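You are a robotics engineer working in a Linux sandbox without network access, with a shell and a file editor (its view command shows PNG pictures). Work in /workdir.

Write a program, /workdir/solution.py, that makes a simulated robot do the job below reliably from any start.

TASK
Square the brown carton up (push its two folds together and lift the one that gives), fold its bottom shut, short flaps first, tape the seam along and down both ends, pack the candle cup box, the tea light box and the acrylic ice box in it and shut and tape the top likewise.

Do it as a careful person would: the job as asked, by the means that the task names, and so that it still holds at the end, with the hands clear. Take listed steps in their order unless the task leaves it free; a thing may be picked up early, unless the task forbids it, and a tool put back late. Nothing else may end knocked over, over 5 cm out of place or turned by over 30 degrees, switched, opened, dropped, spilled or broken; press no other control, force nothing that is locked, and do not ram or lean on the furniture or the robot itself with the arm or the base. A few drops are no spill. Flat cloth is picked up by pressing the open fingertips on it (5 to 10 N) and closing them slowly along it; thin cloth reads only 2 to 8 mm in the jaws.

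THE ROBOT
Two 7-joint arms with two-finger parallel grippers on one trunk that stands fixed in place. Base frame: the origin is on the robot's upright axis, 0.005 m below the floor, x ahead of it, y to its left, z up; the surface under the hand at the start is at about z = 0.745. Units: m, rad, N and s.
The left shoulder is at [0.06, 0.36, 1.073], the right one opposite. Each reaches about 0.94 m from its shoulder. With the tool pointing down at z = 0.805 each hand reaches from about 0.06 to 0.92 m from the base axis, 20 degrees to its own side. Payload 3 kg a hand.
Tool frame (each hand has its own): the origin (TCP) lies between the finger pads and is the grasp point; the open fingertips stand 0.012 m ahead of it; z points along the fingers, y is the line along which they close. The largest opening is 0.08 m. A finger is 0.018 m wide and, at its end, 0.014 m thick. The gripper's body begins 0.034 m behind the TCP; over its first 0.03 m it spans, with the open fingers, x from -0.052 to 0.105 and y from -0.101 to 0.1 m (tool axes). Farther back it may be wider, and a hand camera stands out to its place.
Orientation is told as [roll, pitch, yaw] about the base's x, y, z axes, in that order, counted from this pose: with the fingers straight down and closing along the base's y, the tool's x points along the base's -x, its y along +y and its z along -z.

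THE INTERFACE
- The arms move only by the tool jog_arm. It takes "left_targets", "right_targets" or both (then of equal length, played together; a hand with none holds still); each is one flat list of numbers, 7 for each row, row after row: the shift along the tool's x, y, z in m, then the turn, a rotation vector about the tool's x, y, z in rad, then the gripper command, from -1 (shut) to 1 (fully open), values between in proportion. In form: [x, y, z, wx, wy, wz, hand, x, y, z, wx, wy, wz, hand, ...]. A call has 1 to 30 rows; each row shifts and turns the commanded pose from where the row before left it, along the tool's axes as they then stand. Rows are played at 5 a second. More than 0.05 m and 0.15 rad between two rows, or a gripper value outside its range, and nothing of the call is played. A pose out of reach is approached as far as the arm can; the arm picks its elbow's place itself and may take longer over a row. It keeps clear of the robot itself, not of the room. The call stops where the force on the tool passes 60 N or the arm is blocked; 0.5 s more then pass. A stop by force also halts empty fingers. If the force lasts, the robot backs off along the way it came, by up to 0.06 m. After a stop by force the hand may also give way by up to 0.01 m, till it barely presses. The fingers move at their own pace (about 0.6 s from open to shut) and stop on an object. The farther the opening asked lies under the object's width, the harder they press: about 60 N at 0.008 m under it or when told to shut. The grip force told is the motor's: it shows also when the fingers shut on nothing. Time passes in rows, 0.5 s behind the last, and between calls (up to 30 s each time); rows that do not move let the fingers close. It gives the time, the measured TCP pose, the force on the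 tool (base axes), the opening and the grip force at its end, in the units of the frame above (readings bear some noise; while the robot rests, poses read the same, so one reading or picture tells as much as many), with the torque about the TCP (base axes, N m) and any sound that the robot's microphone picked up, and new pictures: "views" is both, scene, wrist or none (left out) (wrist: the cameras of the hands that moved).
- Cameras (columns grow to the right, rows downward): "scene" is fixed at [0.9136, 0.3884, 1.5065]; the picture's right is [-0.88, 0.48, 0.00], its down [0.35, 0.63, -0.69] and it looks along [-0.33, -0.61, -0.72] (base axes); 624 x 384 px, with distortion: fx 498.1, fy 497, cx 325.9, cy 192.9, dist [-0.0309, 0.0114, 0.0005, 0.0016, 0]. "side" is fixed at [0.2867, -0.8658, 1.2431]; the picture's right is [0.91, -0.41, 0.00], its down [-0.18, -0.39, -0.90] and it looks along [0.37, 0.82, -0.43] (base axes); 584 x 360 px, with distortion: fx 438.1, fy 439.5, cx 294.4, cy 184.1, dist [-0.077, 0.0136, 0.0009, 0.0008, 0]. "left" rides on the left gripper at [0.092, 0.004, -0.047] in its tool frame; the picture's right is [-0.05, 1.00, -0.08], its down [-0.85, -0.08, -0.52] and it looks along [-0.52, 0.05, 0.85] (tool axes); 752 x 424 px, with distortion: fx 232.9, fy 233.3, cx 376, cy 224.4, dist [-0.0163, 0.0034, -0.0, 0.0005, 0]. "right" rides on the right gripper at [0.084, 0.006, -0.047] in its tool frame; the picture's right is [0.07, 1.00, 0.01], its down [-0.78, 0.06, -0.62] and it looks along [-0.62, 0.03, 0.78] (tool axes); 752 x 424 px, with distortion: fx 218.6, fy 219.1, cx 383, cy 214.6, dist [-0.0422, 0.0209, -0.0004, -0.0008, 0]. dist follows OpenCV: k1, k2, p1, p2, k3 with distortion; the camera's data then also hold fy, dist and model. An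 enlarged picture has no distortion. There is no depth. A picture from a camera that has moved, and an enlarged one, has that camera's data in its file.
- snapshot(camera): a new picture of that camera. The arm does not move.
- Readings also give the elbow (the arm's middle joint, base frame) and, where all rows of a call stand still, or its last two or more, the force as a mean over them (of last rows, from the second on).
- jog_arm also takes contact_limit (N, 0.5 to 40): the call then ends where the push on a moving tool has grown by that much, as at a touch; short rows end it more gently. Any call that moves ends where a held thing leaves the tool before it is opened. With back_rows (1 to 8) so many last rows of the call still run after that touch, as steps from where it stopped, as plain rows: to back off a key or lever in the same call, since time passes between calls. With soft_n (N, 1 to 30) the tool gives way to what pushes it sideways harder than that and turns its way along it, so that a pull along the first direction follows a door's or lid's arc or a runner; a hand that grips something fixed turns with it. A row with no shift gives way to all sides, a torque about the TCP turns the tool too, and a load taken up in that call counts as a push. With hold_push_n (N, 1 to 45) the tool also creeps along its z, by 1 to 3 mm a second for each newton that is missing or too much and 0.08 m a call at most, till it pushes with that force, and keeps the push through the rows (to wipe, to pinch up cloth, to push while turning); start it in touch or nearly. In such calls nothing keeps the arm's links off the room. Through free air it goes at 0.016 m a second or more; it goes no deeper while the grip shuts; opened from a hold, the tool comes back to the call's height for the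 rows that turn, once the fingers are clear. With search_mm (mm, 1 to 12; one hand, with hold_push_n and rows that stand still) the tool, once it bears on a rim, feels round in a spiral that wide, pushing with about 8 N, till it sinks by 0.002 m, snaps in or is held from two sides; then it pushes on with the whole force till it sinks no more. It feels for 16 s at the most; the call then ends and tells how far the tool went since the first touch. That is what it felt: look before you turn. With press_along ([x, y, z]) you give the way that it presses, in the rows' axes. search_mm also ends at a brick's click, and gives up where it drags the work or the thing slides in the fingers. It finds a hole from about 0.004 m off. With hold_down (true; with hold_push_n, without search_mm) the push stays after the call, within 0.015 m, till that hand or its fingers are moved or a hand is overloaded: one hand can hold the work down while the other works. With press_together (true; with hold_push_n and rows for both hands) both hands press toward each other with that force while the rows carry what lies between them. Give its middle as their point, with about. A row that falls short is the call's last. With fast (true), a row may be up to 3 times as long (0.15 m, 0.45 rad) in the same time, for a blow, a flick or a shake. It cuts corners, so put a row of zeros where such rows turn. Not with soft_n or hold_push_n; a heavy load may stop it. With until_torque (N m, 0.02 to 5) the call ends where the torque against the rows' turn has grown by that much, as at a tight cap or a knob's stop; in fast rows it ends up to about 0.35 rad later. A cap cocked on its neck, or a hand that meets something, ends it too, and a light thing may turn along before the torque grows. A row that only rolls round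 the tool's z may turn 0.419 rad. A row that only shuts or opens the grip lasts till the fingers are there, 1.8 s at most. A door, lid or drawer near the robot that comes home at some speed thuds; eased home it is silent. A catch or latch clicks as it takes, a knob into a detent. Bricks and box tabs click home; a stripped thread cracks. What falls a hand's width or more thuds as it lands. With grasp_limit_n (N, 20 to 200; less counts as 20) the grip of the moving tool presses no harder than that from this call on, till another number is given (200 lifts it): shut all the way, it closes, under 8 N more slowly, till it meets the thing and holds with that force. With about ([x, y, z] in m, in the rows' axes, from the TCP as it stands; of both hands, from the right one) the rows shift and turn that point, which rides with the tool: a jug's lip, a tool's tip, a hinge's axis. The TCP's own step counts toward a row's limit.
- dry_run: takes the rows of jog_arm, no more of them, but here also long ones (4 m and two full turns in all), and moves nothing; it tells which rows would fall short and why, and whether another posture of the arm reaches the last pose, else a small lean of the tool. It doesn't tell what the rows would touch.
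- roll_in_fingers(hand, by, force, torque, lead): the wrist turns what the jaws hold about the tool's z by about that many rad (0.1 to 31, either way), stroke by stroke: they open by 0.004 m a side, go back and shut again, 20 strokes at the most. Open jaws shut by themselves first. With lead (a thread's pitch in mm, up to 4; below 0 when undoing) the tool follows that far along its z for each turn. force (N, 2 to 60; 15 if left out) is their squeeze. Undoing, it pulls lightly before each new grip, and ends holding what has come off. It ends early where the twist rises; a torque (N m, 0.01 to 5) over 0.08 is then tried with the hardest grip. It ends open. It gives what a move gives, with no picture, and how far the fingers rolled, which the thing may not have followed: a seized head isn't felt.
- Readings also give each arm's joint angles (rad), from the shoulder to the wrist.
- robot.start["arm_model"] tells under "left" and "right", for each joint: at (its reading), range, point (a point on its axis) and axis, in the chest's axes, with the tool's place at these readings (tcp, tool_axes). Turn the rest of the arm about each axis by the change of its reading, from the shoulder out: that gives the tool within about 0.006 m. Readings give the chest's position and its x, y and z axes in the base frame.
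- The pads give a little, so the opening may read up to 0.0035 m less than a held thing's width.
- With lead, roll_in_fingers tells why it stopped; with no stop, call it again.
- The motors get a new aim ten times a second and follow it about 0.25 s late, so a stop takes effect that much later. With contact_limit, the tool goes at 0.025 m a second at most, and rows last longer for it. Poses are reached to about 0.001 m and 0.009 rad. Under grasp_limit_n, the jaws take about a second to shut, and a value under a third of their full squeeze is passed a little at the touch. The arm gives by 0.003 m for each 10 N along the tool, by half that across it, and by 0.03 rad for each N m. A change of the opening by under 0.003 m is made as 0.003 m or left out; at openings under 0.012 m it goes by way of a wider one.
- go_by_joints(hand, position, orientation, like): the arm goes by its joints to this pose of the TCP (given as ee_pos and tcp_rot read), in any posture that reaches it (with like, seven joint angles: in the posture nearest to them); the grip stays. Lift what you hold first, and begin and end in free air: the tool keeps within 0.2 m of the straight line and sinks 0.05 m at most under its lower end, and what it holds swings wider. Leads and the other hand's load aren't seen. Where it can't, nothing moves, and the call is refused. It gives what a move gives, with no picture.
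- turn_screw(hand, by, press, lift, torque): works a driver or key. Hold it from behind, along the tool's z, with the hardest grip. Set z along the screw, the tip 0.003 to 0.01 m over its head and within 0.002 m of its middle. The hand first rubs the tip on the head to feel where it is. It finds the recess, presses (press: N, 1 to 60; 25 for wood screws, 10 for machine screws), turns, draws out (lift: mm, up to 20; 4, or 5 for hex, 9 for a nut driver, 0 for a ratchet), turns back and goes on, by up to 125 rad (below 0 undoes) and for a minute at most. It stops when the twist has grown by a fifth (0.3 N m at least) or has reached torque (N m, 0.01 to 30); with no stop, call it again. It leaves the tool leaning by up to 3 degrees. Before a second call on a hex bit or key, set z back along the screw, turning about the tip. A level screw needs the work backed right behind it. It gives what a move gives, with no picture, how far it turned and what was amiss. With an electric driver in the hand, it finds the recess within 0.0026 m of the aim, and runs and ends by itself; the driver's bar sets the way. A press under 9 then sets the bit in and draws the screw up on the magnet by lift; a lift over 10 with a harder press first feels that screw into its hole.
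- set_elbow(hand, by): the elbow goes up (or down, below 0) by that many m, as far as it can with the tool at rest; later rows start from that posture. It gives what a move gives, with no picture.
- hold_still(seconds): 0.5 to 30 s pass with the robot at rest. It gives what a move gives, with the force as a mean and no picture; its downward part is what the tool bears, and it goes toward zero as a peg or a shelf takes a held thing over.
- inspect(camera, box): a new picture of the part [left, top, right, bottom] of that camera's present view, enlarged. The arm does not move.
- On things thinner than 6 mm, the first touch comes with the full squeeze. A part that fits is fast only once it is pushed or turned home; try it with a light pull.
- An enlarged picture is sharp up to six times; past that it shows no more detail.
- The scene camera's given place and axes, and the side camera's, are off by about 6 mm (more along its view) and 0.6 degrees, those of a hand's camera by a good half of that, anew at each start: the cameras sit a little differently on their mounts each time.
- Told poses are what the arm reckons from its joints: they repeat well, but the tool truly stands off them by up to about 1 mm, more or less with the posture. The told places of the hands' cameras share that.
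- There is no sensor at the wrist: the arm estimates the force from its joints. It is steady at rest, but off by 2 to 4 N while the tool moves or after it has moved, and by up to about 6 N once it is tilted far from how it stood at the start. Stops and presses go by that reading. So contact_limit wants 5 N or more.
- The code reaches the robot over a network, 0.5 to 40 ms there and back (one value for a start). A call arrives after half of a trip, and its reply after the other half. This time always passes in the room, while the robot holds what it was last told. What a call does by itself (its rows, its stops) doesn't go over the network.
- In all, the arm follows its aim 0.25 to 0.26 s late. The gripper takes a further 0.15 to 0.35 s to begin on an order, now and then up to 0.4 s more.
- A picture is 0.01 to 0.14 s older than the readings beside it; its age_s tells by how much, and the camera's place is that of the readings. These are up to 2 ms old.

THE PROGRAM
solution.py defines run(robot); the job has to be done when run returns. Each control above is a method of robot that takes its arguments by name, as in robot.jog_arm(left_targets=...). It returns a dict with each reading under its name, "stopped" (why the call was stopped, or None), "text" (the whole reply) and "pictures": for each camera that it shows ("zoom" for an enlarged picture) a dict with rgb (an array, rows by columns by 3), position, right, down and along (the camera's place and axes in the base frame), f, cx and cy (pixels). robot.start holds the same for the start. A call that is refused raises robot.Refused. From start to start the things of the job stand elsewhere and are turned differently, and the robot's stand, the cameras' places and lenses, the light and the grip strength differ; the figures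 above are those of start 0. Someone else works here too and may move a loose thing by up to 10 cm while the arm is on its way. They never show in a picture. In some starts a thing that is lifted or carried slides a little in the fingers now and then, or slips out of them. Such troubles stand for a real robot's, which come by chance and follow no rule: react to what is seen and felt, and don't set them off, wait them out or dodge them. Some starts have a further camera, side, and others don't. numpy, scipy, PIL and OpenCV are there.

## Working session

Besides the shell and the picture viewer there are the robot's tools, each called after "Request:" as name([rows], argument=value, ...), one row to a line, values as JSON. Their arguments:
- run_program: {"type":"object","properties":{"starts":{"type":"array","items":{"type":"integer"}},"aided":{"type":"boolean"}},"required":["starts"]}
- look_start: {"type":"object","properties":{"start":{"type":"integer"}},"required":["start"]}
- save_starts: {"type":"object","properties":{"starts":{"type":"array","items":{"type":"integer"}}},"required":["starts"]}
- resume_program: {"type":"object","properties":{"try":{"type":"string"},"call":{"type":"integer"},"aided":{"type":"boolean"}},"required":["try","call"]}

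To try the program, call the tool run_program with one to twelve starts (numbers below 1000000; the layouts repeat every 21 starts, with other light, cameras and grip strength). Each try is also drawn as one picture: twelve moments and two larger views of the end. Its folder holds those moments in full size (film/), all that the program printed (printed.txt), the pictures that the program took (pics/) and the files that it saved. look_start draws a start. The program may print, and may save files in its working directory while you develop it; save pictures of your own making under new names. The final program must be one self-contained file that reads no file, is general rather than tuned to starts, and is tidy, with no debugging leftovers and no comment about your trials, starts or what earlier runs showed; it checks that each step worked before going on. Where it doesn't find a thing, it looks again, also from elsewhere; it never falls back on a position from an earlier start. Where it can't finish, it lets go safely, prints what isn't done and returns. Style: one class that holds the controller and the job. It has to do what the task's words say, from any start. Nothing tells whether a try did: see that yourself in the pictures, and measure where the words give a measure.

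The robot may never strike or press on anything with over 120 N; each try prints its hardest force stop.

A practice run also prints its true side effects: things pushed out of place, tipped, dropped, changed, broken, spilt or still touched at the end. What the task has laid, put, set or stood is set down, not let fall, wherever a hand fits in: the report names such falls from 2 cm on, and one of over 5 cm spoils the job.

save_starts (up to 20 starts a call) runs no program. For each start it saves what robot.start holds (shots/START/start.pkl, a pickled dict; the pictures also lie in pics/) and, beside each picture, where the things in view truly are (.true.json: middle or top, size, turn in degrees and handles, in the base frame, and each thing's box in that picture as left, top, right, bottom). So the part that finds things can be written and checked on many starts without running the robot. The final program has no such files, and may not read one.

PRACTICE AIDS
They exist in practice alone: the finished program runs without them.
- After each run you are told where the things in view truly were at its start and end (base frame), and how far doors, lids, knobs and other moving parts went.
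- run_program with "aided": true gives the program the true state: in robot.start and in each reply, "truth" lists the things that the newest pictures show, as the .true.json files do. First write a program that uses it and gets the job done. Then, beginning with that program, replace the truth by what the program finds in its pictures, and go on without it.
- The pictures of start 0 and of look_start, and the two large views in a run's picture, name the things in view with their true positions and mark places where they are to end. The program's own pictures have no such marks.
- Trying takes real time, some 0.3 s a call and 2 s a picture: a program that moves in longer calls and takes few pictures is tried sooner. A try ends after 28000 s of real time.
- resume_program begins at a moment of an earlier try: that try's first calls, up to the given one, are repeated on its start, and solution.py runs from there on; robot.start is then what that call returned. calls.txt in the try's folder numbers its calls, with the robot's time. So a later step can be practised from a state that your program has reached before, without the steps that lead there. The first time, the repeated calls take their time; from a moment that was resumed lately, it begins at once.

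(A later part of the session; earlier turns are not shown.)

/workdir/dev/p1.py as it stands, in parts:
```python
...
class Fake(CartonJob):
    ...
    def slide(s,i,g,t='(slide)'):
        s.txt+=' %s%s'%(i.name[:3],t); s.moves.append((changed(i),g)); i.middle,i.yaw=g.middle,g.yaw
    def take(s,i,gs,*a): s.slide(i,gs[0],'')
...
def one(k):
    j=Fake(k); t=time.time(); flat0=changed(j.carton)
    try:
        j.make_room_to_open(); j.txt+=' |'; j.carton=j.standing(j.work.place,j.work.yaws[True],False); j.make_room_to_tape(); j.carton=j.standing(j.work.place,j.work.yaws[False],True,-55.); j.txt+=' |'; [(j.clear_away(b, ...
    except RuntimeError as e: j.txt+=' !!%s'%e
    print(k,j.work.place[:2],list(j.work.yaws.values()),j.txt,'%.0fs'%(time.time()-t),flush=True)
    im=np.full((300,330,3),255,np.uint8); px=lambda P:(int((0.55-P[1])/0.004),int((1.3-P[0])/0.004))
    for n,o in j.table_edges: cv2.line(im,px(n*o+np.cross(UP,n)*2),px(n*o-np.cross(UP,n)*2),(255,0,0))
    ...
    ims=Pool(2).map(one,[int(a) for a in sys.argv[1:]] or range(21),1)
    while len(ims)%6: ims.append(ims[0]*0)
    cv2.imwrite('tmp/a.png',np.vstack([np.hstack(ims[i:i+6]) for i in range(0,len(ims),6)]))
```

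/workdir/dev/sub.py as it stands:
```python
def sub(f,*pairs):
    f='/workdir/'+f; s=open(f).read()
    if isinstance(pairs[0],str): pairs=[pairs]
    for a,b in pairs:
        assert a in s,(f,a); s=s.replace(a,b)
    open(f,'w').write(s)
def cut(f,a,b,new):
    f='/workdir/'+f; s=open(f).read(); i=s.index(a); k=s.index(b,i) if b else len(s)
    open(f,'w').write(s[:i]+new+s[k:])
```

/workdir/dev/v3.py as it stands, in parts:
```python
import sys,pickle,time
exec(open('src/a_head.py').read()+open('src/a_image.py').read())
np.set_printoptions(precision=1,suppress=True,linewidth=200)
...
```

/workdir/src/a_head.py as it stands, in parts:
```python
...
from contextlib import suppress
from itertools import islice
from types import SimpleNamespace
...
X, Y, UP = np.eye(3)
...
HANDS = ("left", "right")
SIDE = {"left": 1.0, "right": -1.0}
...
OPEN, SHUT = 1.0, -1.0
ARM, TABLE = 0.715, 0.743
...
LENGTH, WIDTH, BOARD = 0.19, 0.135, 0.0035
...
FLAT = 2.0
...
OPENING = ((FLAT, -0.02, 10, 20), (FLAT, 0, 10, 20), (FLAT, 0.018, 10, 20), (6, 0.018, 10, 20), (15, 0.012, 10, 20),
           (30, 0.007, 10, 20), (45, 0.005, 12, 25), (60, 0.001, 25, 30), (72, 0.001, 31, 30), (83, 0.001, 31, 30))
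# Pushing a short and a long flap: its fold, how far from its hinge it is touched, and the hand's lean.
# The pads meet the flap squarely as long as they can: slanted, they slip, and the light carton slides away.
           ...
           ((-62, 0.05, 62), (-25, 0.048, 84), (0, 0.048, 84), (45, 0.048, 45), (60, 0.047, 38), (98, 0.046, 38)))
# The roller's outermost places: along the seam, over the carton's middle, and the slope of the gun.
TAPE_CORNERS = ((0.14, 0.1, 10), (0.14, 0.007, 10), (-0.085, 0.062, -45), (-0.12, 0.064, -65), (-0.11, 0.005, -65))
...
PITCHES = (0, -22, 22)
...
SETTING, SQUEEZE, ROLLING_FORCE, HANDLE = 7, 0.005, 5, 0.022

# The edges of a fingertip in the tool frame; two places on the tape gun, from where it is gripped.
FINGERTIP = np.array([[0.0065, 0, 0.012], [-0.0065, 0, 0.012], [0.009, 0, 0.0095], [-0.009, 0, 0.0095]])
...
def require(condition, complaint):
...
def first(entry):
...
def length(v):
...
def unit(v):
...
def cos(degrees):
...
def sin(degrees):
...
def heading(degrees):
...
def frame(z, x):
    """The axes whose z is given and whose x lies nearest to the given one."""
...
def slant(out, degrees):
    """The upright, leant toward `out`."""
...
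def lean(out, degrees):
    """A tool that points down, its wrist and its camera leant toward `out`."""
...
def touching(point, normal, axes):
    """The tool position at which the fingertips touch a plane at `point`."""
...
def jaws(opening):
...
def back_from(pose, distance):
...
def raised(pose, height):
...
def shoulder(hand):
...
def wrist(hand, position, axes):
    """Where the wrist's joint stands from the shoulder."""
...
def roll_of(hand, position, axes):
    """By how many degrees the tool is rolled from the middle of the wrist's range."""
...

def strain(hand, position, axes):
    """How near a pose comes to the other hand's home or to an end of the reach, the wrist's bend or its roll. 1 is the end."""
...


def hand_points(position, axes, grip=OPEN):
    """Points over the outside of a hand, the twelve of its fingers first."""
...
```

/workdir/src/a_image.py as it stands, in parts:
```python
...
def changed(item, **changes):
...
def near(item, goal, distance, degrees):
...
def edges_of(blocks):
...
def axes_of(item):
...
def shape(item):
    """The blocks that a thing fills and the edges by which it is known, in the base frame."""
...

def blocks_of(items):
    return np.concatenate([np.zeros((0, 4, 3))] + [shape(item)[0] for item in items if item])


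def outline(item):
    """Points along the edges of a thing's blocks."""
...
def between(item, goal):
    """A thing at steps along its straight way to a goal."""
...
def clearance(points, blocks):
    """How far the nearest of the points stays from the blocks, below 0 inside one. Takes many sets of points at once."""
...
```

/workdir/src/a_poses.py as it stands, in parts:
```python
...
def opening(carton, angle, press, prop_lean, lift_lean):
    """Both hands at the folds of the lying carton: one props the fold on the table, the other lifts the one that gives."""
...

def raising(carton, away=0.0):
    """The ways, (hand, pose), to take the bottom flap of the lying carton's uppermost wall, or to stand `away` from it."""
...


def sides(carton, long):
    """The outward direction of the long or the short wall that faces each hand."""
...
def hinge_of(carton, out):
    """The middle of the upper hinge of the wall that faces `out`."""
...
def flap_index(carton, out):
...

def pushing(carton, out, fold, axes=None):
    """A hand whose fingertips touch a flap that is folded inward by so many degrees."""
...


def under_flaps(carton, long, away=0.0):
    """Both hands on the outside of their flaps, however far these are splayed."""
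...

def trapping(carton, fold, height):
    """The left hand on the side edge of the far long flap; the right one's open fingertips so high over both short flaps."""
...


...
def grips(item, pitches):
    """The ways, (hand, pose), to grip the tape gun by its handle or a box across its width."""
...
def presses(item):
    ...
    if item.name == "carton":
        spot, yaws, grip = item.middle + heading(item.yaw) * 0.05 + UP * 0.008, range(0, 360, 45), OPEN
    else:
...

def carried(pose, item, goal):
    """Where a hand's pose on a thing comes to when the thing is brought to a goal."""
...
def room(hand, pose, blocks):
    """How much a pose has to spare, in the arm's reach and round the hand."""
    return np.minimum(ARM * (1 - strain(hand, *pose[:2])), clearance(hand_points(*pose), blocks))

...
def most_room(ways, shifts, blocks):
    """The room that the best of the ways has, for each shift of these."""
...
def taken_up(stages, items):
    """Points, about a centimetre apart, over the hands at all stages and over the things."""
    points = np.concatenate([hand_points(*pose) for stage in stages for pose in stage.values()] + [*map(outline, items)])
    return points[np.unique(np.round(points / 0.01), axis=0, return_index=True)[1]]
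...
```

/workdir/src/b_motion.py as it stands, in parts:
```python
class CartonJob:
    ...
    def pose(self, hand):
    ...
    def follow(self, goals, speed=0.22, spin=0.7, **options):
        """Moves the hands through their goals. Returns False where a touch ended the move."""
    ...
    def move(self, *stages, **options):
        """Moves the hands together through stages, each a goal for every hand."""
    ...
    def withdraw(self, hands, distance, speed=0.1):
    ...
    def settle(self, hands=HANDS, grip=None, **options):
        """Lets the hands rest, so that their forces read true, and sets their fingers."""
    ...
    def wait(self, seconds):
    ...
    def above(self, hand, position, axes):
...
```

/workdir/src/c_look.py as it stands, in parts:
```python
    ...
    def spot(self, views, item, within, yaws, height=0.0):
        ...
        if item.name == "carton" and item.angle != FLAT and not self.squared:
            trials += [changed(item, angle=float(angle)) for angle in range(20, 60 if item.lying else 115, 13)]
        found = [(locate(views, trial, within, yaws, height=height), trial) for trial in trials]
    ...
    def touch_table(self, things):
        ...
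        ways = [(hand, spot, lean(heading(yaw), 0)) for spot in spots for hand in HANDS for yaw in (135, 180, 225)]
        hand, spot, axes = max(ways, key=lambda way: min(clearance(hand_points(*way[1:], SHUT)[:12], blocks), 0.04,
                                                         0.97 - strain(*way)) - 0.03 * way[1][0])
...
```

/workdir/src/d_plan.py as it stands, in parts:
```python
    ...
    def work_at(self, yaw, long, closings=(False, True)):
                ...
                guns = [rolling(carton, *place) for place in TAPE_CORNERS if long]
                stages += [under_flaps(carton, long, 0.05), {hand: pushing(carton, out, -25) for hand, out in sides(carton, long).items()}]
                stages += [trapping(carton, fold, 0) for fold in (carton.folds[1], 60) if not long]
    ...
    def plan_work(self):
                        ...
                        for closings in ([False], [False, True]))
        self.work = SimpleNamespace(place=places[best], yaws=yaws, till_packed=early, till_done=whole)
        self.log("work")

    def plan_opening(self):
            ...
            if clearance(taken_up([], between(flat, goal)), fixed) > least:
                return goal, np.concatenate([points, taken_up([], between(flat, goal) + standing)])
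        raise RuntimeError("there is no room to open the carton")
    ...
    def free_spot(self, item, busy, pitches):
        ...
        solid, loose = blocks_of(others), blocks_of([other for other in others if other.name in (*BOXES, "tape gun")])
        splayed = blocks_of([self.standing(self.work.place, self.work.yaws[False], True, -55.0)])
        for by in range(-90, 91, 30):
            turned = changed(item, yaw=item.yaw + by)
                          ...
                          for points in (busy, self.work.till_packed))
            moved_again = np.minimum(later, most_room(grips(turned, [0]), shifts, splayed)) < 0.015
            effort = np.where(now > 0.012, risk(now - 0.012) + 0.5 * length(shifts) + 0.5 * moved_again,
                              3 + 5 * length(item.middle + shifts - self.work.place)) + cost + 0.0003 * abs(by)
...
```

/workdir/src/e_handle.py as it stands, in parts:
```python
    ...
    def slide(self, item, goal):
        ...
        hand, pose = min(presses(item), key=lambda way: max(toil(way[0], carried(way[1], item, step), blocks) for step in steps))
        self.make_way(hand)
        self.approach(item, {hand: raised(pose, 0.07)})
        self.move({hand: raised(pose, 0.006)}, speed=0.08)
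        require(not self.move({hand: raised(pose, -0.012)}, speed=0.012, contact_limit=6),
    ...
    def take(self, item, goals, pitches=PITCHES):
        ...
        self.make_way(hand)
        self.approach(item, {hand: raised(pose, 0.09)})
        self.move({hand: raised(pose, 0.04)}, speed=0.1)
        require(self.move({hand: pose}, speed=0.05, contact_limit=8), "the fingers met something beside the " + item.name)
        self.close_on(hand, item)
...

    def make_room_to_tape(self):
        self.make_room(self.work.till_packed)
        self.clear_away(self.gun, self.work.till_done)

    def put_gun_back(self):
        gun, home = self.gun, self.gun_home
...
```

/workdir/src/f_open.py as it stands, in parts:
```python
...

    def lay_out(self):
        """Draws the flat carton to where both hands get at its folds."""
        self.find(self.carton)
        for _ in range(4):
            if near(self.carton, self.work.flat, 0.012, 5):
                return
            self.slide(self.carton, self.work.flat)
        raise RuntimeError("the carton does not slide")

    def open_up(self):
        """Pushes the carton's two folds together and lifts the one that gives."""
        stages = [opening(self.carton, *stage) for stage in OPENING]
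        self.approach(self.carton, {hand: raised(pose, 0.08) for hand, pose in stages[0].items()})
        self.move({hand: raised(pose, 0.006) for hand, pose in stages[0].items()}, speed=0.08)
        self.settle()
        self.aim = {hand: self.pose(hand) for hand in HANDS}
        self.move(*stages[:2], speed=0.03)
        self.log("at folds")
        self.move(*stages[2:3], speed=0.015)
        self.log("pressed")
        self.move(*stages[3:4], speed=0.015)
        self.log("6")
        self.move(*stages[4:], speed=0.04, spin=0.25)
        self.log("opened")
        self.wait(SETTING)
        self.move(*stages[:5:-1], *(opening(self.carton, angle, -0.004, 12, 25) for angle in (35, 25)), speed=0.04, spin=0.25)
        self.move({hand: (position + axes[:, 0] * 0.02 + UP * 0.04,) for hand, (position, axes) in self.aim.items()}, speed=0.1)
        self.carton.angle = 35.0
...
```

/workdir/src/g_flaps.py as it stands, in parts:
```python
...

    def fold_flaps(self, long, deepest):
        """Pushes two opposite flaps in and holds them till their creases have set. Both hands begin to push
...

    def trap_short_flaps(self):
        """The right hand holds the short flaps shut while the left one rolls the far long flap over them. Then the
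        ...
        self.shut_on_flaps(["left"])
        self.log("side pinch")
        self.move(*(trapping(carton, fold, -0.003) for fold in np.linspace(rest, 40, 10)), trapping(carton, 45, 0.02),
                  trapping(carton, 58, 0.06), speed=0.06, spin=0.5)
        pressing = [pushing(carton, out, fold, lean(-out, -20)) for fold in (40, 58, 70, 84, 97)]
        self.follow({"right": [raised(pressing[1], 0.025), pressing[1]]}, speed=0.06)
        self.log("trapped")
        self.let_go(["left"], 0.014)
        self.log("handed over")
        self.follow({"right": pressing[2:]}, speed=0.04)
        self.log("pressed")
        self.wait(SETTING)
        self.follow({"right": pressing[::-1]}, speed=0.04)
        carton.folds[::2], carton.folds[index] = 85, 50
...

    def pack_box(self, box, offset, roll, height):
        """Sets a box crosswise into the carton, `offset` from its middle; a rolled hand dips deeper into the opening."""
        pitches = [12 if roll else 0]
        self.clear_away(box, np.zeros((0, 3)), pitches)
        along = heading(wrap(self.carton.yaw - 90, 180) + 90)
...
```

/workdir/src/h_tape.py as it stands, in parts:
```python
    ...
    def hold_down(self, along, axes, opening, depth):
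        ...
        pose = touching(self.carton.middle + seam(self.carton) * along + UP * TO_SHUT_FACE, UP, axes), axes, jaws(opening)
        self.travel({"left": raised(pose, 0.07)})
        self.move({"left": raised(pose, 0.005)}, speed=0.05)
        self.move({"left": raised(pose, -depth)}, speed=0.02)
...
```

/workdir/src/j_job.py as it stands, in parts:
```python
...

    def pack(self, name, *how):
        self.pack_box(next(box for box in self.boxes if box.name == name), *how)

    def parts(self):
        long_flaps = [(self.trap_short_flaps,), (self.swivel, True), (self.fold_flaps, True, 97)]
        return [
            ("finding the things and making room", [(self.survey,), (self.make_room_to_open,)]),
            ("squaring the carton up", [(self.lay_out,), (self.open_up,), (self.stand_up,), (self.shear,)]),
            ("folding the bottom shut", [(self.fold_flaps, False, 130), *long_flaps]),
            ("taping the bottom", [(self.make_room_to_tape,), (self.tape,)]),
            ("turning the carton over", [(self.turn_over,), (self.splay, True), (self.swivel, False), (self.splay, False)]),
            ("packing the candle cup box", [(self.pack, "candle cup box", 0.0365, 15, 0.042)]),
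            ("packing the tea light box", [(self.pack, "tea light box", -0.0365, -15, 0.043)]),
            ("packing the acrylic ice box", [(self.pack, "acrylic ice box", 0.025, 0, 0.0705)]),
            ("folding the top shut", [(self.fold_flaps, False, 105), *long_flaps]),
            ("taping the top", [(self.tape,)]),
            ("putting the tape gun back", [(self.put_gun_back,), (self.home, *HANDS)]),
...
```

```bash
cd /workdir && grep -n "blocks_of\|hand_points" src/a_image.py src/c_look.py dev/*.py | cut -c1-150; cat > tmp/e.py <<'EOF'
import sys; sys.path.insert(0,'dev')
from sub import *
cut('src/a_head.py','# Pushing a short and a long flap',"# The roller's outermost",'''# Pushing a flap: its fold, how far from its hinge it is touched, and the hand's lean.
# The pads meet the flap squarely as long as they can: slanted, they slip, and the light carton slides away.
PUSHING = ((-62, 0.05, 62), (-25, 0.044, 84), (0, 0.044, 84), (15, 0.043, 74), (30, 0.043, 62), (45, 0.0385, 57),
           (60, 0.03, 57), (90, 0.027, 57), (105, 0.024, 57), (130, 0.021, 55))
''')
cut('src/a_head.py','def strain(',None,'''def forearm(joint):
    """The direction of the forearm that brings the wrist's joint to its place."""
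    reach = length(joint)[..., None]
    slope = np.arcsin(joint[..., 2:] / reach) - np.arccos(np.minimum((reach + 0.0476 / reach) / 0.786, 1)) - 0.21
    return unit(joint * [1, 1, 0]) * np.cos(slope) + UP * np.sin(slope)


def strain(hand, position, axes):
    """How near a pose comes to the other hand's home or to an end of the reach, the wrist's bend or its roll. 1 is the end."""
    joint = wrist(hand, position, axes)
    reach, sideways = length(joint) / ARM, unit(np.cross(UP, joint))
    bend = np.cross(forearm(joint), sideways) @ axes[:, 2] - (sideways @ axes[:, 2]) ** 2
    roll = abs(roll_of(hand, position, axes)) / (190 + 32 * axes[2, 2])
    across = 0.73 - SIDE[hand] * (position - axes[:, 2] * 0.1) @ Y
    return np.max([across, reach, 1.24 - reach, 0.78 + 0.4 * bend, 0.7 + 0.3 * roll], axis=0)


def arm_points(hand, position, axes, grip=OPEN):
    """Points over the outside of a hand and its forearm, the twelve of the fingers first."""
    fingers = [(x, side * (0.02 * (grip + 1) + y), z) for side in (-1, 1) for x in (-0.009, 0.009)
               for y, z in ((0, 0.012), (0.014, 0.012), (0.02, -0.012))]
    joint = wrist(hand, position, axes)
    ahead = forearm(joint)
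    hinge = unit(np.cross(ahead, axes[:, 2]))
    strut = (shoulder(hand) + joint)[..., None, :] + FOREARM @ np.stack([ahead, hinge, np.cross(ahead, hinge)], axis=-2)
    return np.concatenate([position[..., None, :] + np.r_[fingers, HAND] @ axes.T, strut], axis=-2)


''')
sub('src/a_head.py',"from itertools import islice","from itertools import islice, product")
sub('src/a_head.py',"# The edges of a fingertip",'''# Points over a hand's body, camera and neck in the tool frame, and over the end of a forearm from the wrist's joint.
HAND = np.array([*product((-0.045, 0.03), (-0.101, -0.05, 0, 0.05, 0.101), (-0.034, -0.07, -0.11)),
                 *product((0.074, 0.111), (-0.022, 0.022), (-0.05, -0.086)),
                 *((*rim, z) for rim in ((0.06, 0), (0, 0.06), (-0.06, 0), (0, -0.06)) for z in (-0.16, -0.2, -0.24, -0.29))])
FOREARM = np.array([*product((0.04, -0.05, -0.14), (-0.045, 0.04, 0.125), (-0.04, 0.04))])
# The edges of a fingertip''')
sub('src/a_poses.py',("clearance(hand_points(*pose), blocks)","clearance(arm_points(hand, *pose), blocks)"),
 ("[hand_points(*pose) for stage in stages for pose in stage.values()]","[arm_points(hand, *pose) for stage in stages for hand, pose in stage.items()]"))
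sub('src/c_look.py',"hand_points(*way[1:], SHUT)","arm_points(*way, SHUT)")
cut('src/a_poses.py','def pushing(','def trapping','''def on_face(carton, out, fold, radius, axes):
    """A hand whose fingertips touch the outside of a flap that is folded inward by so many degrees."""
    normal = slant(out, 90 - fold)
    return touching(hinge_of(carton, out) + slant(out, -fold) * radius + normal * BOARD, normal, axes), axes, jaws(0.07)


def pushing(carton, outs, fold, away=0.0):
    """Hands that push their flaps in from the side, or stand `away` from them."""
    folds, radii, leans = np.transpose(PUSHING)
    return {hand: back_from(on_face(carton, out, fold, np.interp(fold, folds, radii), lean(out, np.interp(fold, folds, leans))), away)
            for hand, out in outs.items()}


def pressing(carton, out, camera):
    """The poses through which a hand presses a half folded long flap home from above."""
    return [on_face(carton, out, fold, 0.046, frame(-slant(out, 18), camera)) for fold in (35, 58, 70, 84, 100)]


''')
cut('src/g_flaps.py','    def fold_flaps','    def trap_short','''    def push_in(self, outs, deepest):
        """Pushes flaps in, and holds them till their creases have set."""
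        self.move(pushing(self.carton, outs, -62), speed=0.1)
        self.move(*(pushing(self.carton, outs, fold) for fold in np.linspace(-55, deepest, 20)), speed=0.045)
        self.log("pushed")
        self.wait(SETTING)
        self.move(*(pushing(self.carton, outs, fold) for fold in (90, 75, 60, 45)), speed=0.04)
        self.withdraw(outs, 0.06)

    def fold_short_flaps(self, deepest):
        """Folds both at once, so that each hand holds the carton against the other."""
        carton, outs = self.carton, sides(self.carton, False)
        self.approach(carton, pushing(carton, outs, -62, 0.05))
        self.push_in(outs, deepest)
        carton.folds[::2] = deepest / 2
        self.find_carton()
        require(min(carton.folds[::2]) > 35, "a short flap stands up again")

    def fold_last_flap(self):
        """One hand holds the carton down by its folded long flap while the other one pushes the second in."""
        carton, outs = self.carton, sides(self.carton, True)
        pusher, holder = sorted(HANDS, key=lambda hand: carton.folds[flap_index(carton, outs[hand])])
        down, flap = pressing(carton, outs[holder], outs[holder]), {pusher: outs[pusher]}
        self.approach(carton, {holder: raised(down[0], 0.03), **pushing(carton, flap, -62, 0.05)})
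        self.follow({holder: down}, speed=0.05)
        self.push_in(flap, 100)
        self.follow({holder: down[::-1]}, speed=0.04)
        carton.folds[1::2] = 50
        self.find_carton()
        require(min(carton.folds[1::2]) > 30, "a long flap stands up again")

''')
sub('src/g_flaps.py',("""        pressing = [pushing(carton, out, fold, lean(-out, -20)) for fold in (40, 58, 70, 84, 97)]
        self.follow({"right": [raised(pressing[1], 0.025), pressing[1]]}, speed=0.06)""","""        down = pressing(carton, out, -out)
        self.follow({"right": [raised(down[1], 0.025), down[1]]}, speed=0.06)"""),("pressing[2:]","down[2:]"),("pressing[::-1]","down[::-1]"),
 ('''        self.log("side pinch")\n''',''),('''        self.log("trapped")\n''',''),('''        self.log("pressed")\n''',''))
sub('src/j_job.py',("(self.fold_flaps, True, 97)","(self.fold_last_flap,)"),("self.fold_flaps, False,","self.fold_short_flaps,"),("(self.lay_out,), ",""))
sub('src/d_plan.py',"stages += [under_flaps(carton, long, 0.05), {hand: pushing(carton, out, -25) for hand, out in sides(carton, long).items()}]",
 "stages += [pushing(carton, sides(carton, long), *stage) for stage in ((-62, 0.05), (-25, 0))]")
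cut('src/f_open.py','    def lay_out','        self.log("pressed")','''    def lay_out(self):
        """Draws the flat carton toward its place till both hands get at its folds."""
        carton = self.carton
        self.find(carton)
        for _ in range(5):
            blocks = blocks_of(self.others(carton))
            spare = min(room(*way, blocks) for stage in carrying(carton, self.work.flat, -0.02) for way in stage.items())
            if spare > 0.008 or near(carton, self.work.flat, 0.012, 5):
                return
            self.slide(carton, self.work.flat)
        raise RuntimeError("the carton does not slide")

    def open_up(self):
        """Brings the carton to its place between the hands, pushes its two folds together and lifts the one that gives."""
        self.lay_out()
        wide, stages = opening(self.carton, *OPENING[0]), [opening(self.work.flat, *stage) for stage in OPENING]
        self.approach(self.carton, {hand: raised(pose, 0.06) for hand, pose in wide.items()})
        self.move({hand: raised(pose, 0.012) for hand, pose in wide.items()}, speed=0.08)
        self.settle()
        self.aim = {hand: self.pose(hand) for hand in HANDS}
        self.move(wide, opening(self.carton, *OPENING[1]), speed=0.03)
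        self.log("at folds")
        self.move(*carrying(self.carton, self.work.flat, 0.005), speed=0.06, spin=0.3)
        self.log("carried")
        self.carton.middle, self.carton.yaw = self.work.flat.middle, self.work.flat.yaw
        self.move(*stages[2:3], speed=0.015)
''')
sub('src/a_poses.py','def raising(','''def carrying(carton, goal, press):
    """Both hands at the folds of the flat carton, at steps along its way to a goal."""
    return [opening(step, FLAT, press, *OPENING[0][2:]) for step in between(carton, goal)]


def raising(''')
sub('src/a_image.py','''def blocks_of(items):
    return np.concatenate([np.zeros((0, 4, 3))] + [shape(item)[0] for item in items if item])
''','''def bulk(item):
    """The blocks to keep out of. For the carton it is a single one round its walls and flaps."""
    if item.name != "carton":
        return shape(item)[0]
    corners = outline(item) @ axes_of(item)
    low, high = corners.min(axis=0), corners.max(axis=0)
    return [np.r_[[low + high], np.diag(high - low)] / 2 @ axes_of(item).T]


def blocks_of(items):
    return [block for item in items if item for block in bulk(item)]
''')
EOF
python3 tmp/e.py
```

```text
src/a_image.py:72:def blocks_of(items):
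src/c_look.py:63:        blocks = blocks_of(things)
src/c_look.py:67:        hand, spot, axes = max(ways, key=lambda way: min(clearance(hand_points(*way[1:], SHUT)[:12], blocks), 0.04,
dev/p2.py:6:    print('clear leaflet',clearance(pts+place,blocks_of([j.leaflet])),'gun',clearance(pts+place,blocks_of([j.gun])),'table',j.on_table(pla
dev/p2.py:8:        print(h,p+place,'z',a[:,2],'strain %.2f reach %.2f roll %.0f'%(strain(h,p+place,a),np.linalg.norm(wrist(h,p+place,a)),roll_of(h,p+
dev/p3.py:6:    fixed=blocks_of([j.leaflet]); P={y:np.concatenate([j.work_at(y,True)[1],j.work_at(y-90,False)[1]]) for y in (0,15)}
```

```bash
cd /workdir && grep -n "def knobs_of" -A10 src/a_image.py; cat > tmp/e.py <<'EOF'
import sys; sys.path.insert(0,'dev')
from sub import *
sub('src/d_plan.py',("taken_up([], between(flat, goal) + standing)","taken_up(carrying(flat, goal, -0.02), between(flat, goal) + standing)"),
("""        self.work = SimpleNamespace(place=places[best], yaws=yaws, till_packed=early, till_done=whole)
""","""        splayed = blocks_of([self.standing(places[best], yaws[False], True, -55.0)])
        self.work = SimpleNamespace(place=places[best], yaws=yaws, till_packed=early, till_done=whole, splayed=splayed)
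"""),
("""        splayed = blocks_of([self.standing(self.work.place, self.work.yaws[False], True, -55.0)])
        for by""","""        for by"""),
("""            moved_again = np.minimum(later, most_room(grips(turned, [0]), shifts, splayed)) < 0.015
""","""            upright, leant = (most_room(grips(turned, leans), shifts, self.work.splayed) for leans in ([0], PITCHES))
            moved_again = (np.minimum(later, upright) < 0.015) + 2 * (leant < 0.015)
"""))
sub('src/e_handle.py',("""        self.make_room(self.work.till_packed)
        self.clear_away(self.gun, self.work.till_done)
""","""        \"\"\"Clears the room for the work on the standing carton while it still lies low.\"\"\"
        raise_it = taken_up([dict(raising(self.carton, 0.04))], [])
        hidden = [box.middle for box in self.boxes if most_room(grips(box, [0]), 0, self.work.splayed) < 0.005]
        self.make_room(np.array([*self.work.till_packed, *raise_it, *hidden]))
        self.clear_away(self.gun, np.r_[self.work.till_done, raise_it])
"""),
("""        self.approach(item, {hand: raised(pose, 0.09)})
        self.move({hand: raised(pose, 0.04)}, speed=0.1)
""","""        self.approach(item, {hand: raised(pose, 0.05)})
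"""),
("""        self.make_way(hand)
        self.approach(item, {hand: raised(pose, 0.07)})
""","""        require(min(room(hand, carried(pose, item, step), blocks) for step in steps) > -0.01, "the %s cannot be got at" % item.name)
        self.make_way(hand)
        self.approach(item, {hand: raised(pose, 0.05)})
"""))
sub('src/j_job.py',("(self.open_up,), ","(self.open_up,), (self.make_room_to_tape,), "),("[(self.make_room_to_tape,), (self.tape,)]","[(self.tape,)]"))
sub('src/c_look.py',"range(20, 60 if item.lying else 115, 13)","range(3, 60 if item.lying else 115, 13)")
sub('src/h_tape.py',("""        self.travel({"left": raised(pose, 0.07)})
        self.move({"left": raised(pose, 0.005)}""","""        if self.holding_down:
            self.travel({"left": raised(pose, 0.07)})
        else:
            self.approach(self.carton, {"left": raised(pose, 0.07)})
        self.move({"left": raised(pose, 0.005)}"""))
sub('dev/p1.py',"j.txt+=' |'; j.carton=j.standing(j.work.place,j.work.yaws[True],False); j.make_room_to_tape();","j.lay_out(); j.txt+=' |'; j.carton=changed(j.work.flat,angle=35.); j.make_room_to_tape(); j.carton=j.standing(j.work.place,j.work.yaws[True],False,50.); j.txt+='' if j.free_grips(j.gun) else ' NOGUN';")
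sub('dev/p1.py',("for b in j.boxes[:]]","for b in j.boxes[:]]; j.carton=j.standing(j.work.place,j.work.yaws[True],True,90.); j.txt+=' |'; j.put_gun_back()"),("flat0=changed(j.carton)","flat0=changed(j.carton); j.gun_home=changed(j.gun)"))
EOF
python3 tmp/e.py; OMP_NUM_THREADS=1 timeout 570 python3 dev/p1.py 2>&1 | cut -c1-170 | tail -45 | sort -n
```

```text
304:def knobs_of(item, height=0.0):
305-    knobs = [(item, "middle", X * 0.008), (item, "middle", Y * 0.008), (item, "middle", UP * height), (item, "yaw", 5.0)]
306-    if item.name == "carton" and item.angle != FLAT:
307-        knobs += [(item, "angle", 6.0)] + [(item, "folds", flap * 10) for flap in np.eye(4)[item.folds < 85] if not item.lying]
308-    return knobs
309-
310-
311-def locate(views, item, within, yaws, tries=3, height=0.0):
312-    """Moves a thing to the place that the pictures bear out best. Returns the share of its edges that show there."""
313-    found = []
314-    for score, middle, yaw in islice(candidates(views, item, within, yaws), tries):
0 [ 0.56 -0.02] [0, -90]  [] can tea acr | | | 14s
1 [ 0.59 -0.03] [0, -90]  [] can tea acr | acr | | 19s
2 [ 0.61 -0.02] [0, -90]  [] can tea acr | acr tea(slide) tea tap(slide) | can !!the acrylic ice box cannot be got at 21s
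3 [ 0.56 -0.02] [0, -80]  [] acr can(slide) can tea car(slide) | | tea | 16s
4 [ 0.58 -0.03] [0, -90]  [] can tea acr car(slide) | acr tap(slide) | can | tap(slide) 20s
5 [ 0.59 -0.02] [0, -80]  [] can tea acr car(slide) | tap(slide) | | tap(slide) 15s
6 [ 0.56 -0.02] [0, -80]  [] can tea acr car(slide) | tap(slide) | | tap(slide) 16s
7 [ 0.62 -0.13] [0, -90]  [] can tea car(slide) | can tea acr tap(slide) | can(slide) can tea(slide) acr(slide) | tap(slide) 20s
8 [0.53 0.  ] [0, -80]  [] can tea car(slide) | acr tap(slide) | !!there is no room for the candle cup box 15s
9 [ 0.56 -0.14] [10, -90]  [] can tea acr | acr tap(slide) | can(slide) | tap(slide) 18s
10 [0.51 0.16] [10, -90]  [] can tea tea tea tea tea !!the tea light box stays in the way 18s
11 [0.56 0.  ] [0, -90]  [] can tea acr car(slide) | | | 16s
12 [ 0.59 -0.03] [0, -90]  [] tea acr car(slide) | can tap(slide) | acr(slide) | tap(slide) 20s
13 [ 0.61 -0.02] [0, -90]  [] can tea acr car(slide) | tap | tea | tap 22s
14 [0.48 0.06] [10, -90]  [] can tea acr | | can | 15s
15 [ 0.59 -0.06] [0, -90]  [] can tea car(slide) | acr tap(slide) | | tap(slide) 16s
16 [0.61 0.02] [0, -80]  [] can tea acr | | | 16s
17 [0.56 0.02] [0, -90]  [] can tea acr car(slide) | | | 15s
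18 [0.46 0.08] [10, -90]  [] can tea acr car(slide) | | | 16s
19 [0.51 0.03] [5, -90]  [] can tea car(slide) | tea acr | | 16s
20 [ 0.58 -0.03] [0, -90]  [] can tea acr car(slide) | tap(slide) | | tap(slide) 17s
```

View /workdir/tmp/a.png

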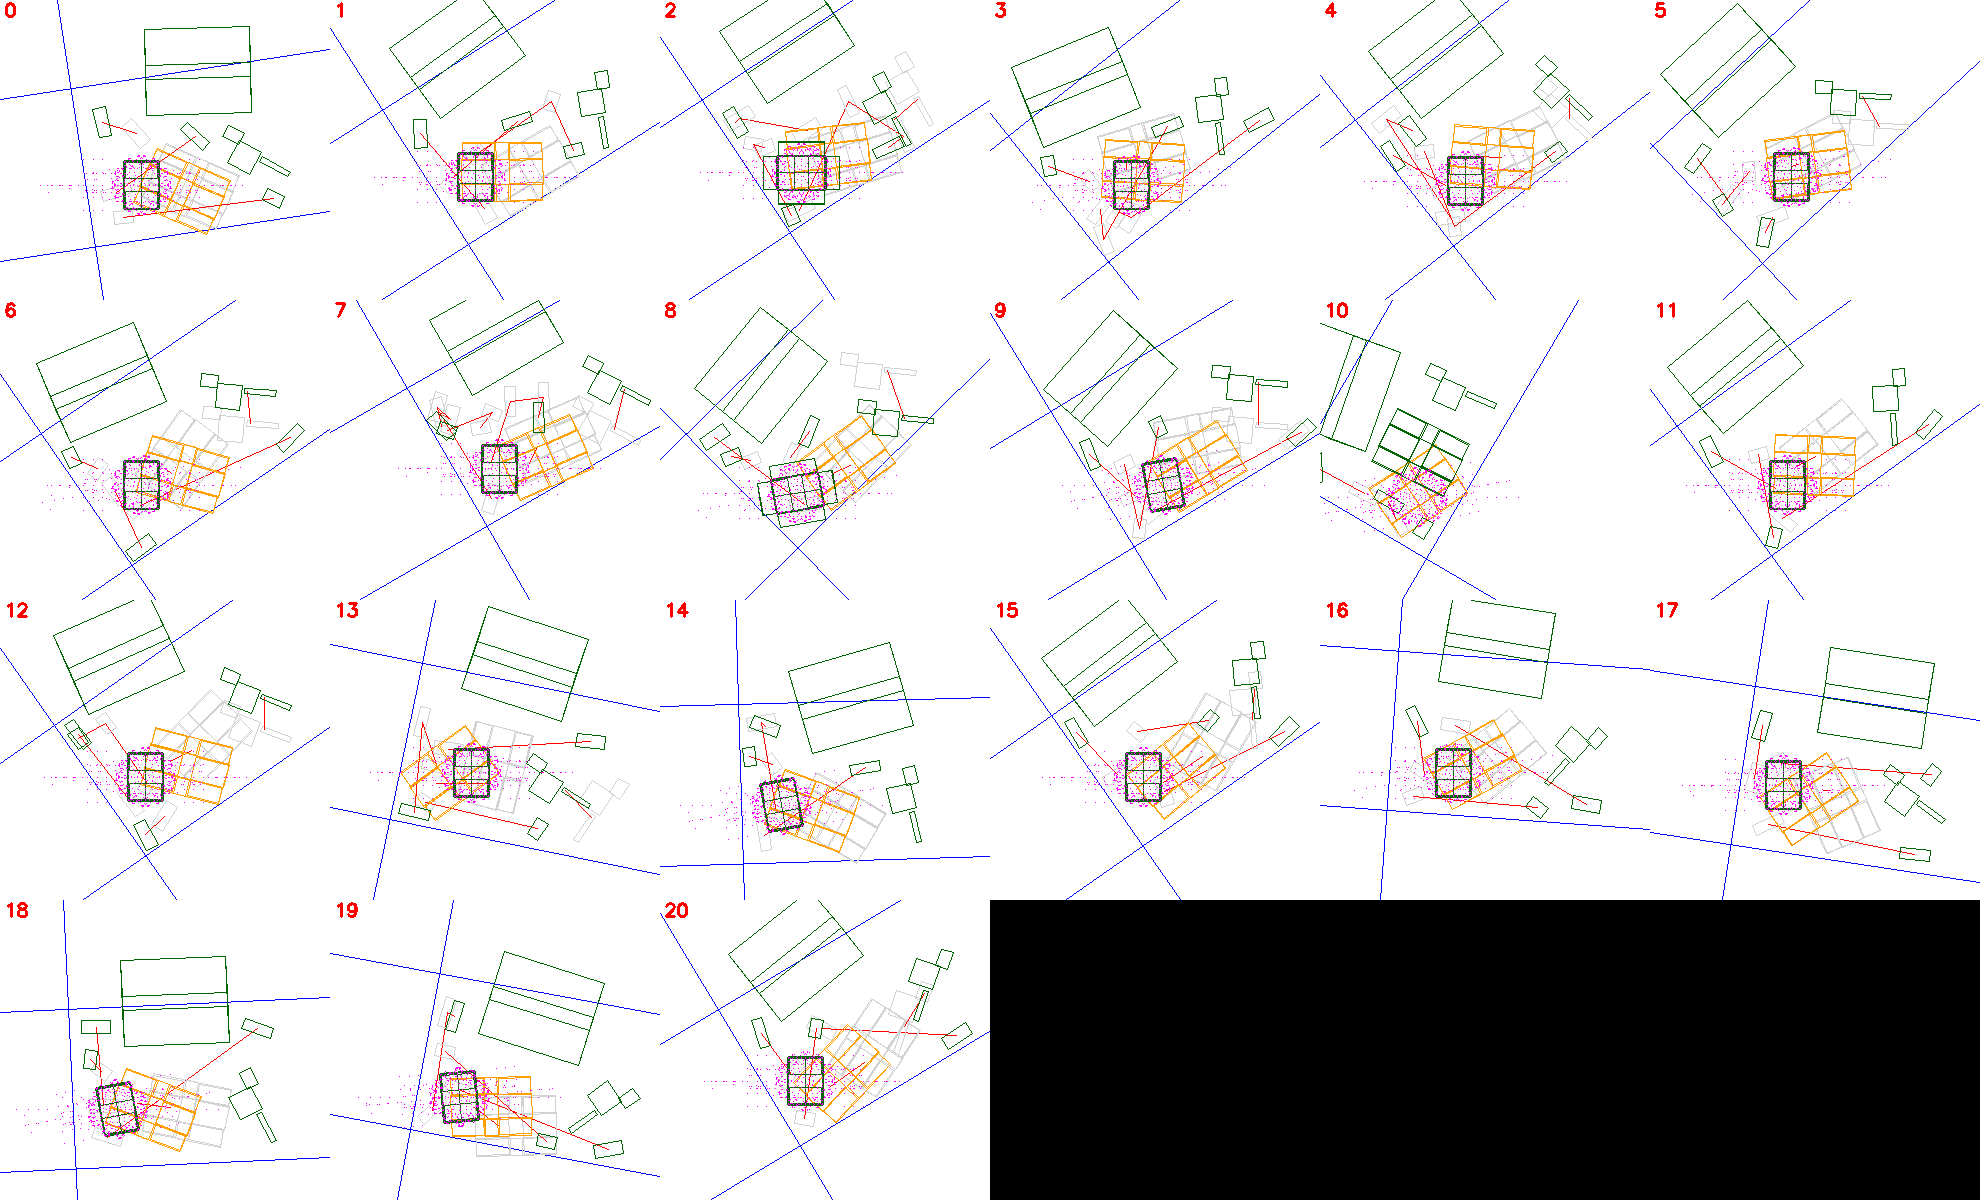

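```bash
cd /workdir && cat > tmp/q.py <<'EOF'
import sys; sys.argv=sys.argv[:1]
__name__='x'
exec(open('dev/p1.py').read())
def two(k):
    j=Fake(k); j.plan_work(); g,_=j.plan_opening(); f=j.carton; out=[]
    for press in (-0.02,):
        st=carrying(f,g,press)
        r=[[min(room(h,p,blocks_of(o)) for h,p in s.items()) for s in st] for o in ([],[j.gun],[j.leaflet])]
        ok=np.min(r,axis=0)>0.008
        out.append('reach %.3f gun %.3f leaf %.3f %s'%(*np.min(r,axis=1),''.join('01'[int(o)] for o in ok)))
    print(k,(g.middle-f.middle)[:2],round(g.yaw-f.yaw),*out,[round(float(strain(h,*p[:2])),2) for h,p in st[0].items()],flush=True)
for k in range(21): two(k)
EOF
OMP_NUM_THREADS=1 python3 tmp/q.py
```

```text
0 [-0.02  0.04] 0 reach 0.103 gun 0.035 leaf 0.103 111 [0.86, 0.77]
1 [0.03 0.12] -30 reach 0.099 gun 0.012 leaf 0.099 111111111 [0.81, 0.86]
2 [0.01 0.11] -10 reach 0.091 gun 0.012 leaf 0.091 111111 [0.84, 0.87]
3 [-0.05  0.01] -20 reach 0.089 gun -0.007 leaf 0.062 00011 [0.75, 0.88]
4 [0.01 0.1 ] -30 reach 0.034 gun -0.010 leaf 0.034 01111111 [0.84, 0.95]
5 [-0.01  0.03] -20 reach 0.065 gun -0.017 leaf 0.065 0011 [0.72, 0.91]
6 [0.01 0.02] -70 reach -0.018 gun -0.021 leaf -0.018 000111111 [0.8, 1.03]
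7 [-0.07  0.03] 0 reach -0.019 gun -0.019 leaf -0.019 0011 [0.98, 1.03]
8 [-0.03  0.07] -10 reach -0.020 gun -0.020 leaf -0.020 00111 [0.85, 1.03]
9 [-0.11 -0.01] 20 reach 0.036 gun 0.025 leaf 0.036 1111111 [0.95, 0.92]
10 [-0.09  0.01] 60 reach 0.049 gun 0.049 leaf -0.053 0000011111 [0.76, 0.93]
11 [-0.03  0.07] -40 reach -0.019 gun -0.021 leaf -0.019 00000011 [0.78, 1.03]
12 [-0.04  0.09] -60 reach -0.077 gun -0.077 leaf -0.077 00000011111 [0.89, 1.11]
13 [0.   0.22] -40 reach -0.046 gun -0.046 leaf -0.046 0000000011111 [0.85, 1.06]
14 [0.02 0.1 ] 10 reach 0.027 gun 0.018 leaf 0.027 111111 [0.77, 0.96]
15 [-0.1   0.16] -20 reach -0.105 gun -0.105 leaf -0.105 0000001111 [0.96, 1.15]
16 [-0.02  0.1 ] -10 reach 0.015 gun 0.010 leaf 0.015 111111 [0.76, 0.98]
17 [0.   0.03] -80 reach -0.073 gun -0.073 leaf -0.073 0000011111 [0.98, 1.1]
18 [0.01 0.13] -10 reach 0.082 gun -0.017 leaf 0.082 0000111 [0.73, 0.82]
19 [0.08 0.1 ] 0 reach 0.120 gun -0.010 leaf 0.098 000111 [0.75, 0.83]
20 [-0.1   0.14] -10 reach -0.072 gun -0.072 leaf -0.072 00000111 [0.93, 1.1]
```

```bash
cd /workdir && cat > tmp/e.py <<'EOF'
import sys; sys.path.insert(0,'dev')
from sub import *
cut('src/a_poses.py','def carrying(','def raising(','')
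sub('src/d_plan.py',("taken_up(carrying(flat, goal, -0.02), between","taken_up([], between"),
("for leans in ([0], PITCHES))","for leans in ([PACKING.get(item.name, [0])[-1]], PITCHES))"))
cut('src/f_open.py','    def lay_out','        self.log("pressed")','''    def lay_out(self):
        """Draws the flat carton toward its place till both hands have room to open it."""
        carton, blocks = self.carton, blocks_of(self.others(self.carton))
        self.find(carton)
        for wanted in (0.03, 0.02, 0.012, 0.008, 0.004, 0):
            spare = [room(*way, blocks) for stage in OPENING for way in opening(carton, *stage).items()]
            spare.append(most_room(raising(changed(carton, angle=35), 0.02), 0, blocks))
            if min(spare) > wanted or near(carton, self.work.flat, 0.012, 5):
                return
            self.slide(carton, self.work.flat)
        raise RuntimeError("the carton does not slide")

    def open_up(self):
        """Pushes the carton's two folds together and lifts the one that gives."""
        self.lay_out()
        stages = [opening(self.carton, *stage) for stage in OPENING]
        self.approach(self.carton, {hand: raised(pose, 0.06) for hand, pose in stages[0].items()})
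        self.move({hand: raised(pose, 0.012) for hand, pose in stages[0].items()}, speed=0.08)
        self.settle()
        self.aim = {hand: self.pose(hand) for hand in HANDS}
        self.move(*stages[:2], speed=0.03)
        self.move(*stages[2:3], speed=0.015)
''')
sub('src/a_poses.py',"item.middle + heading(item.yaw) * 0.05 + UP * 0.008","item.middle + heading(item.yaw) * LENGTH / 2 + UP * 0.008")
cut('src/a_image.py','def bulk(','def blocks_of','''def bulk(item):
    """The blocks to keep out of. For the carton, one spans each pair of opposite walls with their flaps."""
    blocks, axes = shape(item)[0], axes_of(item)
    if item.name != "carton":
        return blocks
    pairs = [edges_of(blocks[np.arange(12) // 3 % 2 == long]).reshape(-1, 3) @ axes for long in (0, 1)]
    return [np.r_[[corners.min(axis=0) + corners.max(axis=0)], np.diag(np.ptp(corners, axis=0))] / 2 @ axes.T for corners in pairs]


''')
cut('src/e_handle.py','    def make_room_to_tape','    def put_gun_back','''    def fetch_gun(self):
        """Draws the tape gun within reach while the carton still lies low under the forearm."""
        if not self.free_grips(self.gun):
            self.clear_away(self.gun, taken_up([dict(raising(self.carton, 0.04))], []))

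    def make_room_to_tape(self):
        hidden = [box.middle for box in self.boxes if most_room(grips(box, PITCHES), 0, self.work.splayed) < 0.005]
        self.make_room(np.array([*self.work.till_packed, *hidden]))
        self.clear_away(self.gun, self.work.till_done)

''')
sub('src/j_job.py',("(self.make_room_to_tape,), ","(self.fetch_gun,), "),('bottom", [(self.tape,)]','bottom", [(self.make_room_to_tape,), (self.tape,)]'))
cut('src/j_job.py','    def pack(','    def parts','')
cut('src/j_job.py','            ("packing the candle','            ("folding the top','''            *(("packing the " + name, [(self.pack, name)]) for name in PACKING),
''')
sub('src/a_head.py','''SOFT = ''','''# Where each goes, along the carton from its middle and over the table, and the roll and the pitch of the hand that
# sets it there: rolled, the hand dips deeper into the opening.
PACKING = {
    "candle cup box": (0.0365, 0.042, 15, 12),
    "tea light box": (-0.0365, 0.043, -15, 12),
    "acrylic ice box": (0.025, 0.0705, 0, 0),
}
SOFT = ''')
cut('src/g_flaps.py','    def pack_box','        self.clear_away(box','''    def pack(self, name):
        """Sets a box crosswise into the carton."""
        box, (offset, height, roll, *pitches) = next(box for box in self.boxes if box.name == name), PACKING[name]
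''')
EOF
python3 tmp/e.py; OMP_NUM_THREADS=1 timeout 570 python3 dev/p1.py 2>&1 | cut -c1-170 | tail -45 | sort -n
```

```text
0 [ 0.56 -0.02] [0, -90]  [] can tea acr car(slide) | | | 15s
1 [ 0.59 -0.03] [0, -90]  [] can tea acr car(slide) | | acr | 20s
2 [ 0.61 -0.02] [0, -90]  [] can tea acr car(slide) | tap(slide) | tea | tap(slide) 17s
3 [ 0.56 -0.02] [0, -80]  [] acr can(slide) can tea car(slide) | | | 15s
4 [ 0.58 -0.03] [0, -90]  [] can tea acr car(slide) | tea tap(slide) | acr | tap(slide) 20s
5 [ 0.59 -0.02] [0, -80]  [] can acr car(slide) | tea tap(slide) | | tap(slide) 15s
6 [ 0.56 -0.02] [0, -80]  [] can tea car(slide) | acr tap(slide) | | tap(slide) 17s
7 [ 0.62 -0.13] [0, -90]  [] can tea car(slide) | tea acr tap(slide) | tea(slide) acr(slide) | tap(slide) 17s
8 [0.53 0.  ] [0, -80]  [] can tea car(slide) | acr tap(slide) | can | tap(slide) 16s
9 [ 0.56 -0.14] [10, -90]  [] can tea car(slide) | acr tap(slide) | !!the candle cup box cannot be got at 16s
10 [0.51 0.16] [10, -90]  [] can tea tea tea tea tea !!the tea light box stays in the way 18s
11 [0.56 0.  ] [0, -90]  [] can tea acr car(slide) | | | 17s
12 [ 0.59 -0.03] [0, -90]  [] tea acr car(slide) | can tap(slide) | | tap(slide) 20s
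13 [ 0.61 -0.02] [0, -90]  [] can tea acr car(slide) | tap | | tap 20s
14 [0.48 0.06] [10, -90]  [] can tea acr car(slide) | | | 14s
15 [ 0.59 -0.06] [0, -90]  [] can tea car(slide) | acr tap(slide) | | tap(slide) 16s
16 [0.61 0.02] [0, -80]  [] can tea acr car(slide) | | | 16s
17 [0.56 0.02] [0, -90]  [] can tea acr car(slide) | | | 15s
18 [0.46 0.08] [10, -90]  [] can tea acr car(slide) | | | 16s
19 [0.51 0.03] [5, -90]  [] can tea car(slide) | acr | | 14s
20 [ 0.58 -0.03] [0, -90]  [] can tea acr car(slide) | tap(slide) | | tap(slide) 17s
```

```bash
cd /workdir && sed -i 's/while len(ims)%6: ims.append(ims\[0\]\*0)/while len(ims)%6 and len(ims)>6: ims.append(ims[0]*0)/; s/(300,330,3)/(300,370,3)/; s/(0.55-P\[1\])/(0.7-P[1])/' dev/p1.py; sed -i "s/s.txt+=' %s%s'%(i.name\[:3\],t);/s.txt+=' %s%s%s'%(i.name[:3],t,'(%.2f %.2f %.0f)'%(*g.middle[:2],g.yaw) if 1<len(sys.argv)<7 else '');/" dev/p1.py; OMP_NUM_THREADS=1 timeout 570 python3 dev/p1.py 7 9 10 2>&1 | cut -c1-300
```

```text
9 [ 0.56 -0.14] [10, -90]  [] can(0.79 -0.68 162) tea(0.68 0.15 203) car(slide)(0.60 -0.22 -59) | acr(0.76 -0.09 25) tap(slide)(0.80 -0.53 86) | !!the candle cup box cannot be got at 16s
7 [ 0.62 -0.13] [0, -90]  [] can(0.84 0.10 165) tea(0.89 -0.17 181) car(slide)(0.64 -0.25 -67) | tea(0.91 -0.31 181) acr(0.85 -0.10 71) tap(slide)(0.78 -0.59 62) | tea(slide)(0.83 -0.29 181) acr(slide)(0.76 0.07 71) | tap(slide)(0.94 -0.63 62) 18s
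10 [0.51 0.16] [10, -90]  [] can(0.59 0.51 63) tea(0.49 0.28 59) tea(0.49 0.28 59) tea(0.49 0.28 59) tea(0.49 0.28 59) tea(0.49 0.28 59) !!the tea light box stays in the way 17s
```

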